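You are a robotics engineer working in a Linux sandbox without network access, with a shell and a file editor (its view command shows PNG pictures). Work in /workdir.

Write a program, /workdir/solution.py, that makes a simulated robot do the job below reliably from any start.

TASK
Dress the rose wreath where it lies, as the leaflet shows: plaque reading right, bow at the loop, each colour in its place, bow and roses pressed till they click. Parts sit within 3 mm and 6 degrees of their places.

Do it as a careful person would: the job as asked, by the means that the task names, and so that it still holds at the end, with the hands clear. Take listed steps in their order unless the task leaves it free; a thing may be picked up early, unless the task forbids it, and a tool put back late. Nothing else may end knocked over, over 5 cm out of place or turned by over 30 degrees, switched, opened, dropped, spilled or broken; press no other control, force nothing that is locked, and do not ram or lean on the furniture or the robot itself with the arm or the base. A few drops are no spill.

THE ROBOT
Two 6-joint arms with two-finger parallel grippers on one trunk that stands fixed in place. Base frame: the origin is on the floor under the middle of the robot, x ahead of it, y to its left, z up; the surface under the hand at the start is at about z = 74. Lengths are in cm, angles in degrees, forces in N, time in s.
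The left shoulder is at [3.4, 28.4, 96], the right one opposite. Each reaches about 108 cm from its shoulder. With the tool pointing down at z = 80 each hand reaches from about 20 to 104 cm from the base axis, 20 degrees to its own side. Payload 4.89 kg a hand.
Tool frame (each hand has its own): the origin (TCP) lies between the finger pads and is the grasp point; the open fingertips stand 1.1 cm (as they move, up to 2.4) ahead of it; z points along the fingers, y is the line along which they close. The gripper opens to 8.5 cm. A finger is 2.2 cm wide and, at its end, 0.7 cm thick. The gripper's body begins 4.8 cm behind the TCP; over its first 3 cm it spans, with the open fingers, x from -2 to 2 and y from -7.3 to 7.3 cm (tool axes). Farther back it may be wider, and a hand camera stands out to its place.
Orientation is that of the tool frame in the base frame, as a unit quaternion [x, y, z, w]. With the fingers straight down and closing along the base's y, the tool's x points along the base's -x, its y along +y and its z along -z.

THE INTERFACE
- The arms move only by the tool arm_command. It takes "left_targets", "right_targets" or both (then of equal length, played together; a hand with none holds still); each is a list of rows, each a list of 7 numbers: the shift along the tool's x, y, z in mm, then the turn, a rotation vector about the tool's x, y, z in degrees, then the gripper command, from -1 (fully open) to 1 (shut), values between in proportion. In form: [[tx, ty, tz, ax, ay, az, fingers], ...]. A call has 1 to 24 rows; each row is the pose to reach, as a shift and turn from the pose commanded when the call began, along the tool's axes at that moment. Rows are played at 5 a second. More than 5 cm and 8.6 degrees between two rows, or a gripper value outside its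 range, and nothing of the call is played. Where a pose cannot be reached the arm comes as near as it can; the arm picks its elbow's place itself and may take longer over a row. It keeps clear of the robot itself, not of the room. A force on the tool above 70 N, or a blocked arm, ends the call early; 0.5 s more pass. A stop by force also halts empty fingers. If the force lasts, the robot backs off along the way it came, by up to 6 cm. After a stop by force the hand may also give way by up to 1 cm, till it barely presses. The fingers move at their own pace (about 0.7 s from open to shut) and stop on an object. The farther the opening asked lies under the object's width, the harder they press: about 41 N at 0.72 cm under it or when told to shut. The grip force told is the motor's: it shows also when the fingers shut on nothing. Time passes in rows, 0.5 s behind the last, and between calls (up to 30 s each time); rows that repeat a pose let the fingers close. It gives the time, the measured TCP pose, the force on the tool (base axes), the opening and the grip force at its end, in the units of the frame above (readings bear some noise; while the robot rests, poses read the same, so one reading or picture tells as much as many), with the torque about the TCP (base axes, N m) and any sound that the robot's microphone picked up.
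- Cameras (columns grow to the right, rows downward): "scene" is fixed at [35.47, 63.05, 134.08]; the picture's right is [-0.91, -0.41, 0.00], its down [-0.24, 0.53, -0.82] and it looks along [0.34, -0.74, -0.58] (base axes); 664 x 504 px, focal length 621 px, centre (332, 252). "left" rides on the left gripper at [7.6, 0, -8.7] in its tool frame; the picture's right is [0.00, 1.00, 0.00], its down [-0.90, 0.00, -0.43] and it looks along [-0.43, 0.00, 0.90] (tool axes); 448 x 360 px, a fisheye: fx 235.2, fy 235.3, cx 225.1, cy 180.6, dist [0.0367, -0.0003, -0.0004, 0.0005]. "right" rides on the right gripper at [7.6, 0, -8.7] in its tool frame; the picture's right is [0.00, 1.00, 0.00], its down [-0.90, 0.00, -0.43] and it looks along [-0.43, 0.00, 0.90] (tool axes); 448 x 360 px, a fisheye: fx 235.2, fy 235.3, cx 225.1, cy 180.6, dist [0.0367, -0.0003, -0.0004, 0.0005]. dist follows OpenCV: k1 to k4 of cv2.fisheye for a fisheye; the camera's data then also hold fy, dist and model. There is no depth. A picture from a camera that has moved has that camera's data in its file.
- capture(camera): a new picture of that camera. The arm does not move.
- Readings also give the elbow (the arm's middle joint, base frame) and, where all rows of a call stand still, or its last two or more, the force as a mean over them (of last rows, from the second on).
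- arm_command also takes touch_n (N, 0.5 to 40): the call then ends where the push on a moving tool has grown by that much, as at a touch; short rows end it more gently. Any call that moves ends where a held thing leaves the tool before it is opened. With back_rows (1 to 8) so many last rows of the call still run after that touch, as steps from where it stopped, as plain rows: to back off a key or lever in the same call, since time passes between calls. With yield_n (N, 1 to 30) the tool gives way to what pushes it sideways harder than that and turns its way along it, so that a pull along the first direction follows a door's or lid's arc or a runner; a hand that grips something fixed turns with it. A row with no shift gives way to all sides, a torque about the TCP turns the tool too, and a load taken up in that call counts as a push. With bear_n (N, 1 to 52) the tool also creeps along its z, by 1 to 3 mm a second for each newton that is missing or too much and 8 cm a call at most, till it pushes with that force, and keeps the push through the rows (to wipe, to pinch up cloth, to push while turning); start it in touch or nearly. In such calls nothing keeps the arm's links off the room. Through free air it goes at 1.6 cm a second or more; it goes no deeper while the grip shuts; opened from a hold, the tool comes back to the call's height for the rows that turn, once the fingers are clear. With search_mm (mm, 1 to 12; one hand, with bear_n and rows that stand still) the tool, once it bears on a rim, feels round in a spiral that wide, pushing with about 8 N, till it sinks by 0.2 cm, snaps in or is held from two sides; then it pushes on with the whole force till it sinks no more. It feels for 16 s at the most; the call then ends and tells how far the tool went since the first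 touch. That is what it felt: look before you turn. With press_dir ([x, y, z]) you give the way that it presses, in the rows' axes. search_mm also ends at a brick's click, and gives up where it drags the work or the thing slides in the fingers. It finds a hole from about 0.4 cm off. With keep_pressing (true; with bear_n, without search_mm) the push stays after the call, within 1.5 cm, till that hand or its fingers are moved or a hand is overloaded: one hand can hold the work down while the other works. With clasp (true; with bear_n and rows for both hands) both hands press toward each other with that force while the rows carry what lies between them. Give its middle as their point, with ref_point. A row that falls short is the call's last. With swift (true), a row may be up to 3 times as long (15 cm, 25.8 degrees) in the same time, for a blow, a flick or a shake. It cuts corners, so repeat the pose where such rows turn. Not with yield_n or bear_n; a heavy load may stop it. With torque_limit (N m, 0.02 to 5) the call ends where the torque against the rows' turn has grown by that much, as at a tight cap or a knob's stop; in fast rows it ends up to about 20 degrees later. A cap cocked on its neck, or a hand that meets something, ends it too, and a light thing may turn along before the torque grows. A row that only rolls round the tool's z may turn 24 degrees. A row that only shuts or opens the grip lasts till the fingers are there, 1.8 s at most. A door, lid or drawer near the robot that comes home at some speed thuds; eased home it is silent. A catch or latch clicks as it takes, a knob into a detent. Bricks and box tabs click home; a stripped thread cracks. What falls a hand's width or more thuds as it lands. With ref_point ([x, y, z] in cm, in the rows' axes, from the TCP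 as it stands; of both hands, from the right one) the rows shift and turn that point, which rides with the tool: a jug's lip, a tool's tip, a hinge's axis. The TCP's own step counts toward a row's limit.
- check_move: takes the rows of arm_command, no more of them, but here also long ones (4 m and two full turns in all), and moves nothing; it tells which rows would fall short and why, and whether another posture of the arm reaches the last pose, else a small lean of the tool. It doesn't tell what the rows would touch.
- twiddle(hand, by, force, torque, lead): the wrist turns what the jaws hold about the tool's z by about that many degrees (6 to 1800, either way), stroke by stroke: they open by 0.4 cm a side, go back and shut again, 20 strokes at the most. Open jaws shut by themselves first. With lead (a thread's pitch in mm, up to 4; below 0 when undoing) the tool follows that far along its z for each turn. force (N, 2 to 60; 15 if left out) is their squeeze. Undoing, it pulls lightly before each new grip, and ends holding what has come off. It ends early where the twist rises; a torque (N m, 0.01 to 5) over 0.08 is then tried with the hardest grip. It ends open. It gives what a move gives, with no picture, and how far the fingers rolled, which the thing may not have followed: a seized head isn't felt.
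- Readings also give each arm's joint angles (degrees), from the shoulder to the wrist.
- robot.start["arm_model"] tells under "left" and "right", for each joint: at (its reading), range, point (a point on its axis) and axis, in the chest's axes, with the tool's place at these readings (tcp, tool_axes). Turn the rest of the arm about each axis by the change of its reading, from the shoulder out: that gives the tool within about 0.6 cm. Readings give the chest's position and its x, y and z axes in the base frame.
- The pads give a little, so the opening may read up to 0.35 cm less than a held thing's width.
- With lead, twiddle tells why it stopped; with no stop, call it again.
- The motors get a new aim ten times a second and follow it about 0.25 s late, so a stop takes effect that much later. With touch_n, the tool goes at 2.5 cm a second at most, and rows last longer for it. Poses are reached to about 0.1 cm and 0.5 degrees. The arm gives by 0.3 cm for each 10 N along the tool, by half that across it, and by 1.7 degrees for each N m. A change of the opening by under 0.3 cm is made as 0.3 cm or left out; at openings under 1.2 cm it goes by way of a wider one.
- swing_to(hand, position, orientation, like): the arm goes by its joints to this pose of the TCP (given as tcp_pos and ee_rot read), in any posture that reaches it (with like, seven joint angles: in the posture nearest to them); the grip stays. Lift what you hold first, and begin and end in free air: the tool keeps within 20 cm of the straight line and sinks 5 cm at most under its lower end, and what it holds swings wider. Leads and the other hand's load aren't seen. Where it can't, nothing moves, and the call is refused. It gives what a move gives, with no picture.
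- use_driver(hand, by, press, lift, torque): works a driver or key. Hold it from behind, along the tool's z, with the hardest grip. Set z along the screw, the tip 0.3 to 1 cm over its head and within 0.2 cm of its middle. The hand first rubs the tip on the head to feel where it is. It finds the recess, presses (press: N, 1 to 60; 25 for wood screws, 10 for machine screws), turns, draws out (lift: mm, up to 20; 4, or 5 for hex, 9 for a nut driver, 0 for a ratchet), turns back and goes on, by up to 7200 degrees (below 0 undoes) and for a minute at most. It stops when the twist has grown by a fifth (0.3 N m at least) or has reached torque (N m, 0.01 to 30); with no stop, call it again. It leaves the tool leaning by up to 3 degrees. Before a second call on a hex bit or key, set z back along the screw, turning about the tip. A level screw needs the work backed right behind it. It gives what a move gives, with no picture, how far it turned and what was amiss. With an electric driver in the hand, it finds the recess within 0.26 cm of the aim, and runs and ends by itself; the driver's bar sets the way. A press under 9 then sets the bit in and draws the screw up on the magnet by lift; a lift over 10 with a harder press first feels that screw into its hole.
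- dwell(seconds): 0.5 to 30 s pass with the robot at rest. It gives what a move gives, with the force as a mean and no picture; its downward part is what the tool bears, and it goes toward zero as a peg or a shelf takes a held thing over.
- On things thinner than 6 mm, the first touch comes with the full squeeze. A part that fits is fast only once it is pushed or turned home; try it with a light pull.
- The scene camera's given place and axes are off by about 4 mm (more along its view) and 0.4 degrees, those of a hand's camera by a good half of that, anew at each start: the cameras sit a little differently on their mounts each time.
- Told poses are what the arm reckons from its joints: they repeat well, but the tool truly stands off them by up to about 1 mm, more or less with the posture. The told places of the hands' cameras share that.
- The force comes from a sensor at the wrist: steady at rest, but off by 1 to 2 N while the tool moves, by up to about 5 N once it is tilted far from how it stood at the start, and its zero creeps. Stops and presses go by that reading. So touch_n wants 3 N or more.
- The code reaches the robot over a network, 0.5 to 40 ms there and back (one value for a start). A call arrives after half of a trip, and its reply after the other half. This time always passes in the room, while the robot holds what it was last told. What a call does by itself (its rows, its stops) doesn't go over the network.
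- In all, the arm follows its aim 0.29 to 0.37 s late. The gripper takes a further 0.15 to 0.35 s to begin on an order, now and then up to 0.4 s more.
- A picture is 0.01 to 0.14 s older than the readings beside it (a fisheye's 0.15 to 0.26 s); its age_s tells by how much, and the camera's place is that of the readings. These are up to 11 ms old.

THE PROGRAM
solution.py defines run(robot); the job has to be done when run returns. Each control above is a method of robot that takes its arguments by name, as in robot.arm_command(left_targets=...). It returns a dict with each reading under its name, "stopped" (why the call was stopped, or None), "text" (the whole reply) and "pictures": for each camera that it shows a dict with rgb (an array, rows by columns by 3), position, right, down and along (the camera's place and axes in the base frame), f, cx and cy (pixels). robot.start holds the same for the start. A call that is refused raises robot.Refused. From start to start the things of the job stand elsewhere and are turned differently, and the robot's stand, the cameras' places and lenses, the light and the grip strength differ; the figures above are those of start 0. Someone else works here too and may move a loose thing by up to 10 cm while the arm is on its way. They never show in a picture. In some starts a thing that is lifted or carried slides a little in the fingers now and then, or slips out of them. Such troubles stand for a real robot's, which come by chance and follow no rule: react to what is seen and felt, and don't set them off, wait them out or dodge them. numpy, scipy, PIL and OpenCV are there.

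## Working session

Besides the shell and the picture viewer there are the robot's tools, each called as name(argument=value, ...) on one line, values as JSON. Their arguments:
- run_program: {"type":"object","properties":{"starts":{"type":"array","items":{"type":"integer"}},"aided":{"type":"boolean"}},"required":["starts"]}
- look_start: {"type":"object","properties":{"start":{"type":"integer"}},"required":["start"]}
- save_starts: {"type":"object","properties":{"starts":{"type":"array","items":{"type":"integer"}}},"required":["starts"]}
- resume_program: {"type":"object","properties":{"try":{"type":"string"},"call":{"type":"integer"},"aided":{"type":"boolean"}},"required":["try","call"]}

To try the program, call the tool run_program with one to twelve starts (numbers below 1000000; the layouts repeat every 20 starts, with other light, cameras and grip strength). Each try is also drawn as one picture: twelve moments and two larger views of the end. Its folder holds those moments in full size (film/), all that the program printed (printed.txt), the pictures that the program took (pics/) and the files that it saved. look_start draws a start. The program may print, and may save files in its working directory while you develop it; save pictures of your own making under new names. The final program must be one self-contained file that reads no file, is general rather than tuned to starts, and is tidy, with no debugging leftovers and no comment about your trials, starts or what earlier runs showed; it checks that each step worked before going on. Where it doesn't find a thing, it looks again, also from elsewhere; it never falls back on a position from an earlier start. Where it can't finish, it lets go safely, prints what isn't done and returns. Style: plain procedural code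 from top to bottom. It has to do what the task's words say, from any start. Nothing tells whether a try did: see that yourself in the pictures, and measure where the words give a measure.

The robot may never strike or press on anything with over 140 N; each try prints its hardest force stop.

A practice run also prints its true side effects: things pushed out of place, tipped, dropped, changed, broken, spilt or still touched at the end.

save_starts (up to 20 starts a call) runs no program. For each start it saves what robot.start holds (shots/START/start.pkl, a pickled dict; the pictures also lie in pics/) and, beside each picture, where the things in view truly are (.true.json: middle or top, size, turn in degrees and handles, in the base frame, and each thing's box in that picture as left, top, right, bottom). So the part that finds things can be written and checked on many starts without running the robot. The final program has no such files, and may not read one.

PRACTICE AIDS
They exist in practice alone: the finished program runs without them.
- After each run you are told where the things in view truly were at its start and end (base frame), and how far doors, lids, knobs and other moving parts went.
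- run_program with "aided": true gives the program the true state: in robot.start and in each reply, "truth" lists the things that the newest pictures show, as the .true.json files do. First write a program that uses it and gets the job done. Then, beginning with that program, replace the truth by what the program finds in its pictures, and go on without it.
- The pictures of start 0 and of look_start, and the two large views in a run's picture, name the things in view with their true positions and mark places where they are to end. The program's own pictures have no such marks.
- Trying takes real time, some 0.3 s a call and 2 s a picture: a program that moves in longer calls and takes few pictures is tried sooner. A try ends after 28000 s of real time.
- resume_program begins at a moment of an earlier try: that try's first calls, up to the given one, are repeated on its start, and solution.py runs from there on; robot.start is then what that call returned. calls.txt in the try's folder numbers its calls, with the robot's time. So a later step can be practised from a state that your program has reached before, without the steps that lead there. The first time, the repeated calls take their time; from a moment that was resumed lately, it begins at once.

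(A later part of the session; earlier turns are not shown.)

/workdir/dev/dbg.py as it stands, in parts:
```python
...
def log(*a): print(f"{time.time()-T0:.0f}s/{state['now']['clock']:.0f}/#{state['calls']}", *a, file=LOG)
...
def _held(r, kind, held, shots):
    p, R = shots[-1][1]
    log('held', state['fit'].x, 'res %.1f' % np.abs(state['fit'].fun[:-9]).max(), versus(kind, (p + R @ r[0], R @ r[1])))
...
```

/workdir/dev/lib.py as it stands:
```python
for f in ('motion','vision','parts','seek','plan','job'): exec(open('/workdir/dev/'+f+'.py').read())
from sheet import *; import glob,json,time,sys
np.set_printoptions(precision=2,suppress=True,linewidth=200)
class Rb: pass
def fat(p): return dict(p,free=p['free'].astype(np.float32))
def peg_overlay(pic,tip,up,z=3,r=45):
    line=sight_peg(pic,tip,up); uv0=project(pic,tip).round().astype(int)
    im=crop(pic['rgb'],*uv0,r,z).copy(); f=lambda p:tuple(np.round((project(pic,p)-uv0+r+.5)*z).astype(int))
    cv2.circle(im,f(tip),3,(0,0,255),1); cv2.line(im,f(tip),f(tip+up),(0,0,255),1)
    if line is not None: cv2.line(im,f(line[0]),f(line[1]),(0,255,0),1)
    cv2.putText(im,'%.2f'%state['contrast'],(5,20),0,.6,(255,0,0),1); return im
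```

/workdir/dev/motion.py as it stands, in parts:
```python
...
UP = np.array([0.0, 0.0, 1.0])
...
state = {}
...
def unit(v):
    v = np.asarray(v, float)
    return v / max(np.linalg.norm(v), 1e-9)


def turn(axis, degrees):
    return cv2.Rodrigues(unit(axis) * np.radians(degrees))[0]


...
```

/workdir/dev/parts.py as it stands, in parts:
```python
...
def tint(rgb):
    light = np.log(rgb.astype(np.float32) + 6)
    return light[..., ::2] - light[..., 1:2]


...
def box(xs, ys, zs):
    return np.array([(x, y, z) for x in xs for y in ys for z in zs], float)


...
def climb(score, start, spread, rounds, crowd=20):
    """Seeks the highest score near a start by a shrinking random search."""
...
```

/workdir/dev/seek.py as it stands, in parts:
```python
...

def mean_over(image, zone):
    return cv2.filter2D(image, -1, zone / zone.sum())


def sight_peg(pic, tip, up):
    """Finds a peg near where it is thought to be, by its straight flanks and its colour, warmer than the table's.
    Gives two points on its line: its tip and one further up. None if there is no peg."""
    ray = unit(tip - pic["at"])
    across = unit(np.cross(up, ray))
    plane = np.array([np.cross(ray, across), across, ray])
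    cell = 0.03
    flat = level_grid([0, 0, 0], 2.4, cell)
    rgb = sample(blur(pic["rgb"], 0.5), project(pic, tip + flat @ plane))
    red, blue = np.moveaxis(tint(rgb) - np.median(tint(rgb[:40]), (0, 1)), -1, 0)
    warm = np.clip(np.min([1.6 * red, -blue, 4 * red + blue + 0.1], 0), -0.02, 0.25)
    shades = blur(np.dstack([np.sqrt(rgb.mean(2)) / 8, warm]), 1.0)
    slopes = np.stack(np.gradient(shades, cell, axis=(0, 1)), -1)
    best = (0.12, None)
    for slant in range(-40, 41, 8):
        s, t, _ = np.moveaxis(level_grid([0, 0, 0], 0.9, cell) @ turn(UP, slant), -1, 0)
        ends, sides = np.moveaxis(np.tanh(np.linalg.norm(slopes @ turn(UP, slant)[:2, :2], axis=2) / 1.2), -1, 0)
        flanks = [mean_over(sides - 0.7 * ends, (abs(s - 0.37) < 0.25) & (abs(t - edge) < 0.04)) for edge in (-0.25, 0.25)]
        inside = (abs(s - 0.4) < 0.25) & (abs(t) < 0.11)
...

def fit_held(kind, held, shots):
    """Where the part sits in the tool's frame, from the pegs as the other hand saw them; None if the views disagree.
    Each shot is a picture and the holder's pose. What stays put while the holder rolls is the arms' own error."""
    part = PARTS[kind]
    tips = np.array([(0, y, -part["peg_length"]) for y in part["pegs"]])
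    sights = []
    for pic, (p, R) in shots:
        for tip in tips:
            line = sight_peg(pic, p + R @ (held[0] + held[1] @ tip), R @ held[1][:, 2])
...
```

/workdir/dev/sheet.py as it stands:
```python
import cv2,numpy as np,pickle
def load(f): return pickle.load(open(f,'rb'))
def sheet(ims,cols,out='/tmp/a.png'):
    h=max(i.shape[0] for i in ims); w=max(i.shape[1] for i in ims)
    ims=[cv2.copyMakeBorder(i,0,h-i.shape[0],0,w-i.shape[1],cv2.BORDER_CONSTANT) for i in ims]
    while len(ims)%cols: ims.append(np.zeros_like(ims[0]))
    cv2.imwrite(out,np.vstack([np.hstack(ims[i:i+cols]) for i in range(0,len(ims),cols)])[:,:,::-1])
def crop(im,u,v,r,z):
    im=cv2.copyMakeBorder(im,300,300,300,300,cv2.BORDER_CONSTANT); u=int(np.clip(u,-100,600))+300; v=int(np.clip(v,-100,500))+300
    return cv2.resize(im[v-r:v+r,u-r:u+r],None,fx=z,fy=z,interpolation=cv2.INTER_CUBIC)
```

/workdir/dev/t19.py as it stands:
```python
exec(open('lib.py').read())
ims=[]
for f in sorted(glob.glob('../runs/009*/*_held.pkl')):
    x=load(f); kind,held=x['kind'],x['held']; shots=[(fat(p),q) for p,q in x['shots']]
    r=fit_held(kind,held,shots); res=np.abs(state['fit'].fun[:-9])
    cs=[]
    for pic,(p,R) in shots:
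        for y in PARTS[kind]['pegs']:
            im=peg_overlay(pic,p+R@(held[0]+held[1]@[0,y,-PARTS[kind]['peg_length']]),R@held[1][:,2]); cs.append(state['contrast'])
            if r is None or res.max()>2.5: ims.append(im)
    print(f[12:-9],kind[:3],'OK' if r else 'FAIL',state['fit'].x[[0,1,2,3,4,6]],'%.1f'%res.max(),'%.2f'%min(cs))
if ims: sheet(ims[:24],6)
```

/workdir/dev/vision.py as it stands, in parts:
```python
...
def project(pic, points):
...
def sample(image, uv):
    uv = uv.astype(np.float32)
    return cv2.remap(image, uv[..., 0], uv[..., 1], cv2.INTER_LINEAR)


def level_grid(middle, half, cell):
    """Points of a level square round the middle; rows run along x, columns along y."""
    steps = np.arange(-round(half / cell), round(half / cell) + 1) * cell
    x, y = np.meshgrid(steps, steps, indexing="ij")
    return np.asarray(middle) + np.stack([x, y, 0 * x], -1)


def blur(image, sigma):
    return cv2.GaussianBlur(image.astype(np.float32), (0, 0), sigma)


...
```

View /tmp/a.png

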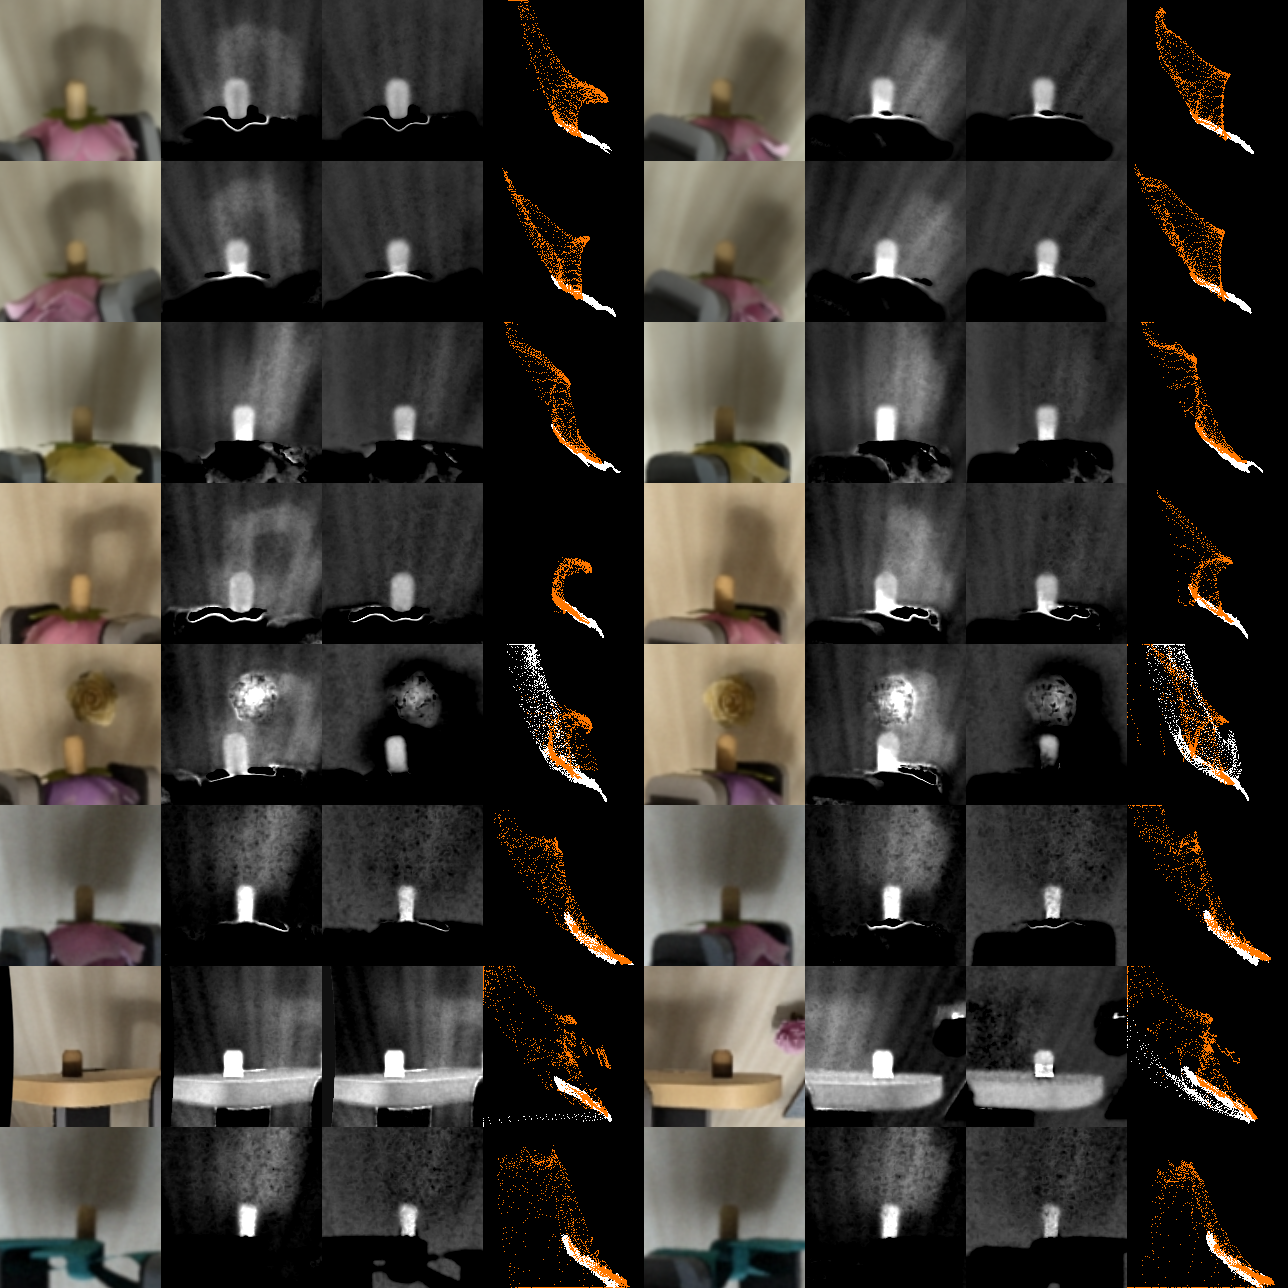

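```bash
cd /workdir/dev; python3 - <<'E'
s=open('seek.py').read()
a=s.index('def mean_over'); b=s.index('def fit_held')
s=s[:a]+'''def warmth(rgb):
    """How much warmer in colour than the table in the first rows each pixel is, shadows allowed for."""
    light = np.log(rgb.mean(2) + 6)
    shade = np.clip(np.percentile(light[:60], 80) - light, -0.3, 1.1)
    seen = tint(rgb) - shade[..., None] * np.float32([0.085, -0.15])
    red, blue = np.moveaxis(seen - np.median(seen[:60], (0, 1)), -1, 0)
    return np.clip(np.min([1.6 * red, -blue, 4 * red + blue + 0.1], 0) / 0.16, 0, 1)


def sight_peg(pic, tip, up):
    """Finds a peg near where it is thought to be. Gives two points on its line, its tip and one further up, or None."""
    ray = unit(tip - pic["at"])
    across = unit(np.cross(up, ray))
    plane = np.array([np.cross(ray, across), across, ray])
    cell = 0.03
    flat = level_grid([0, 0, 0], 2.4, cell)
    warm = warmth(sample(blur(pic["rgb"], 0.5), project(pic, tip + flat @ plane)))
    best = (0.3, None)
    for slant in range(-40, 41, 10):
        s, t, _ = np.moveaxis(level_grid([0, 0, 0], 0.9, cell) @ turn(UP, slant), -1, 0)
        zones = [(s > 0) & (s < 0.68) & (abs(t - middle) < half) for middle, half in ((0, 0.25), (0.4, 0.15), (-0.4, 0.15))]
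        zones.append((s < 0) & (s > -0.25) & (abs(t) < 0.22))
        inside, *outside = [cv2.filter2D(warm, -1, zone / zone.sum()) for zone in zones]
        contrast = (inside - 0.75 * np.mean(outside, 0) - 0.25 * np.max(outside, 0)) * (np.linalg.norm(flat, axis=-1) < 1.3)
        if contrast.max() > best[0]:
            best = (contrast.max(), np.r_[flat[np.unravel_index(np.argmax(contrast), contrast.shape)][:2], slant])
    state["contrast"] = best[0]
    if best[1] is None:
        return None
    rim = np.concatenate([box(np.arange(0.2, 0.7, 0.04), (-0.25, 0.25), [0]), box([0], np.arange(-0.12, 0.13, 0.03), [0])])
    outward = np.where(rim[:, :1] > 0, rim * [0, 4, 0], [-1, 0, 0]) * np.reshape([0.02, 0.05, 0.09], (3, 1, 1))

    def sharpness(x):
        places = (np.array([rim + outward, rim - outward]).reshape(2, -1, 3) @ turn(UP, x[2]).T)[..., :2] + x[:2]
        outer, inner = sample(warm, places[..., ::-1] / cell + len(flat) // 2)
        return (inner - outer).sum()
    _, x = climb(sharpness, best[1], [0.04, 0.04, 5], 20)
    return tip + (np.r_[x[:2], 0] + np.outer([0, 1], turn(UP, x[2])[:, 0])) @ plane


'''+s[b:]
open('seek.py','w').write(s)
E
time python3 t19.py | awk '{printf "%s%s", $0, (NR%2? "   |   ":"\n")}'
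```

```text
start0/0041 pla OK [-0.04 -0.02 -0.16  0.06  1.5  -0.04] 1.3 0.71   |   start0/0140 bow OK [ 0.06  0.02  0.15 -0.89  0.76 -0.23] 0.2 0.68
start0/0174 pin OK [-0.    0.01  0.06 -1.18 -0.37 -0.23] 0.5 0.80   |   start0/0204 pin OK [-0.09 -0.08 -0.29 -1.19  1.93 -0.13] 0.9 0.73
start0/0234 pin OK [ 0.07 -0.02 -0.05 -2.14 -0.29 -0.25] 0.7 0.82   |   start0/0265 yel OK [-0.16  0.08 -0.26 -7.81  5.03 -0.04] 0.3 0.74
start0/0322 yel OK [-0.12 -0.15 -0.31 -3.26 -1.75 -0.08] 0.7 0.72   |   start0/0485 pur OK [ 0.16 -0.33 -0.27  2.4  -4.07 -0.09] 1.6 0.71
start0/0508 pur OK [ 0.03 -0.11  0.01  1.33  2.04 -0.07] 0.7 0.69   |   start0/0532 pur OK [ 0.12 -0.09 -0.02  1.62 -2.68 -0.07] 0.5 0.73
start0/0558 pur OK [ 0.1   0.11 -0.01  1.81  0.05 -0.03] 0.9 0.70   |   start0/0583 pur OK [-0.11  0.04 -0.1  -1.67  3.06 -0.11] 3.4 0.69
start0/0608 pur OK [ 0.02  0.03 -0.18  8.42  0.49 -0.05] 0.4 0.67   |   start0/0634 pur OK [ 0.04 -0.26 -0.22  6.87 -3.93 -0.05] 2.1 0.70
start0/0660 pur OK [-0.04  0.06 -0.12  3.83  1.97 -0.02] 0.8 0.63   |   start0/0686 pur OK [ 0.12  0.14 -0.13 -3.73  0.26 -0.07] 1.7 0.65
start0/0712 pur OK [ 0.03  0.01 -0.12  5.94 -1.38 -0.07] 0.6 0.67   |   start1/0040 pla OK [ 0.08 -0.04  0.04 -0.22  0.3  -0.13] 1.1 0.76
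start1/0075 bow OK [-0.01 -0.04  0.11 -0.26 -1.09 -0.04] 0.7 0.78   |   start1/0110 pin OK [-0.04 -0.01  0.01  0.    2.07 -0.05] 0.5 0.80
start1/0139 pin OK [ 0.01 -0.05  0.    2.09 -1.34 -0.12] 0.5 0.75   |   start1/0163 pin OK [ 0.05 -0.02  0.    5.24 -0.93 -0.14] 0.6 0.74
start1/0188 pin OK [-0.05 -0.11 -0.02  1.94 -4.89 -0.12] 0.3 0.73   |   start1/0213 pin OK [ 0.01  0.01 -0.09  5.21 -2.87 -0.13] 0.6 0.73
start1/0238 pin OK [-0.06 -0.04 -0.03 -2.21 -3.08 -0.13] 0.1 0.69   |   start1/0263 pin OK [ 0.03 -0.04 -0.02  3.27 -3.66 -0.14] 0.2 0.74
start1/0287 pin OK [-0.05  0.04 -0.01  1.92 -1.55 -0.16] 1.2 0.73   |   start1/0312 pin OK [-0.06 -0.03  0.02 -0.51 -3.86 -0.14] 0.4 0.74
start1/0338 pin OK [ 0.    0.06 -0.01  4.95 -1.98 -0.16] 0.4 0.74   |   start1/0362 yel OK [ 0.17  0.01 -0.03 -2.92 -0.43 -0.14] 0.7 0.81
start1/0393 yel OK [-0.03 -0.01 -0.1   0.2  -0.63 -0.04] 0.4 0.78   |   start1/0424 yel OK [-0.08 -0.15 -0.07  2.52  0.25 -0.15] 0.7 0.80
start1/0453 pur OK [ 0.05 -0.1  -0.07 -0.88 -0.98 -0.11] 0.1 0.80   |   start1/0476 pur OK [ 0.05 -0.15 -0.13  2.1  -1.19 -0.11] 0.4 0.81
start1/0499 pur OK [ 0.02 -0.11 -0.04 -0.67  0.15 -0.13] 0.6 0.79   |   start1/0522 pur FAIL [ 0.06  0.05 -0.03 -9.43 -1.67 -0.13] 5.3 0.78
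start1/0545 pur OK [ 0.12 -0.09 -0.08 -3.7  -0.76 -0.14] 0.7 0.79   |   start1/0568 pur OK [ 0.02 -0.08 -0.17  0.67 -0.59 -0.1 ] 0.7 0.78
start1/0591 pur OK [ 0.07 -0.11 -0.07  1.67 -1.94 -0.14] 1.0 0.83   |   start1/0615 pur OK [ 0.1  -0.07 -0.02  2.   -4.43 -0.1 ] 0.4 0.81
start1/0639 pur OK [ 0.02 -0.09 -0.02  2.47 -0.81 -0.11] 1.2 0.83   |   start1/0663 pur OK [ 0.02 -0.08 -0.    1.71 -0.67 -0.13] 1.5 0.82
start13/0041 pla OK [-0.04 -0.01 -0.11 -0.14  0.43 -0.13] 0.6 0.85   |   start13/0076 bow OK [-0.04 -0.04  0.07  3.91  1.35 -0.15] 1.6 0.72
start13/0110 pin OK [ 0.04 -0.05  0.01  2.91 -2.52 -0.13] 0.6 0.84   |   start13/0140 pin OK [-0.04  0.17 -0.1  -4.76  2.15 -0.15] 0.5 0.79
start13/0170 pin OK [ 0.07 -0.02 -0.01 -0.83  0.57 -0.15] 0.9 0.83   |   start13/0198 yel OK [ 0.06 -0.05 -0.22  1.1  -2.29 -0.12] 1.1 0.81
start13/0227 yel OK [-0.02  0.05  0.01  1.39  2.69 -0.15] 1.3 0.79   |   start13/0262 yel OK [-0.24  0.01 -0.2  -2.68  1.33 -0.15] 0.6 0.77
start13/0293 pur OK [ 0.   -0.07  0.06  0.93  0.22 -0.13] 0.4 0.79   |   start13/0323 pur OK [-0.01 -0.1  -0.02  2.46 -1.4  -0.13] 1.6 0.82
real	0m36.013s
user	0m35.757s
sys	0m0.125s
```

```bash
cd /workdir/dev; python3 - <<'E'
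s=open('seek.py').read()
s=s.replace('''    warm = warmth(sample(blur(pic["rgb"], 0.5), project(pic, tip + flat @ plane)))
''','''    rgb = sample(blur(pic["rgb"], 0.5), project(pic, tip + flat @ plane))
    warm = warmth(rgb)
''')
a=s.index('    rim = np.concatenate'); b=s.index('    _, x = climb(sharpness')
s=s[:a]+'''    shades = blur(np.dstack([warm, np.sqrt(rgb.mean(2))]), 1.0)
    rim = np.concatenate([box(np.arange(0.15, 0.75, 0.04), (-0.25, 0.25), [0]), box([0], np.arange(-0.12, 0.13, 0.03), [0])])
    flank = rim[:, 0] > 0
    outward = 0.04 * np.where(flank[:, None], rim * [0, 4, 0], [-1, 0, 0])

    def sharpness(x):
        places = (np.array([rim + outward, rim - outward]) @ turn(UP, x[2]).T)[..., :2] + x[:2]
        outer, inner = sample(shades, places[..., ::-1] / cell + len(flat) // 2)
        warmer, lighter = (inner - outer).T
        return np.tanh(np.hypot(KW * np.maximum(warmer, 0), KL * flank * lighter)).sum()
'''+s[b:]
open('seek.py','w').write(s)
E
cat > t20.py <<'E'
exec(open('lib.py').read())
X=[load(f) for f in sorted(glob.glob('../runs/009*/*_held.pkl'))]
for KW,KL in ((1,0),(1,.2),(1,.4),(.6,.4)):
    rs=[];t=[];bad=0
    for x in X:
        kind,held=x['kind'],x['held']; shots=[(fat(p),q) for p,q in x['shots']]
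        r=fit_held(kind,held,shots); bad+=r is None; rs.append(np.abs(state['fit'].fun[:-9].reshape(-1,3)).mean(0)); t.append(np.hypot(*state['fit'].x[3:5]))
    print(KW,KL,bad,np.mean(rs,0),np.mean(t).round(2),np.round(t[-8:],1))
E
python3 t20.py
```

```text
1 0 0 [0.07 0.33 0.43] 3.34 [2.8 7.1 0.8 2.1 1.  6.1 0.5 2.6]
1 0.2 0 [0.08 0.35 0.46] 3.3 [2.2 3.4 1.9 1.5 0.5 5.8 1.3 2.2]
1 0.4 0 [0.1  0.35 0.66] 3.49 [1.4 0.8 1.2 0.1 0.8 5.2 1.8 1.4]
0.6 0.4 3 [0.12 0.5  0.94] 4.3 [1.1 1.8 0.9 0.2 0.8 0.2 1.9 1.5]
```

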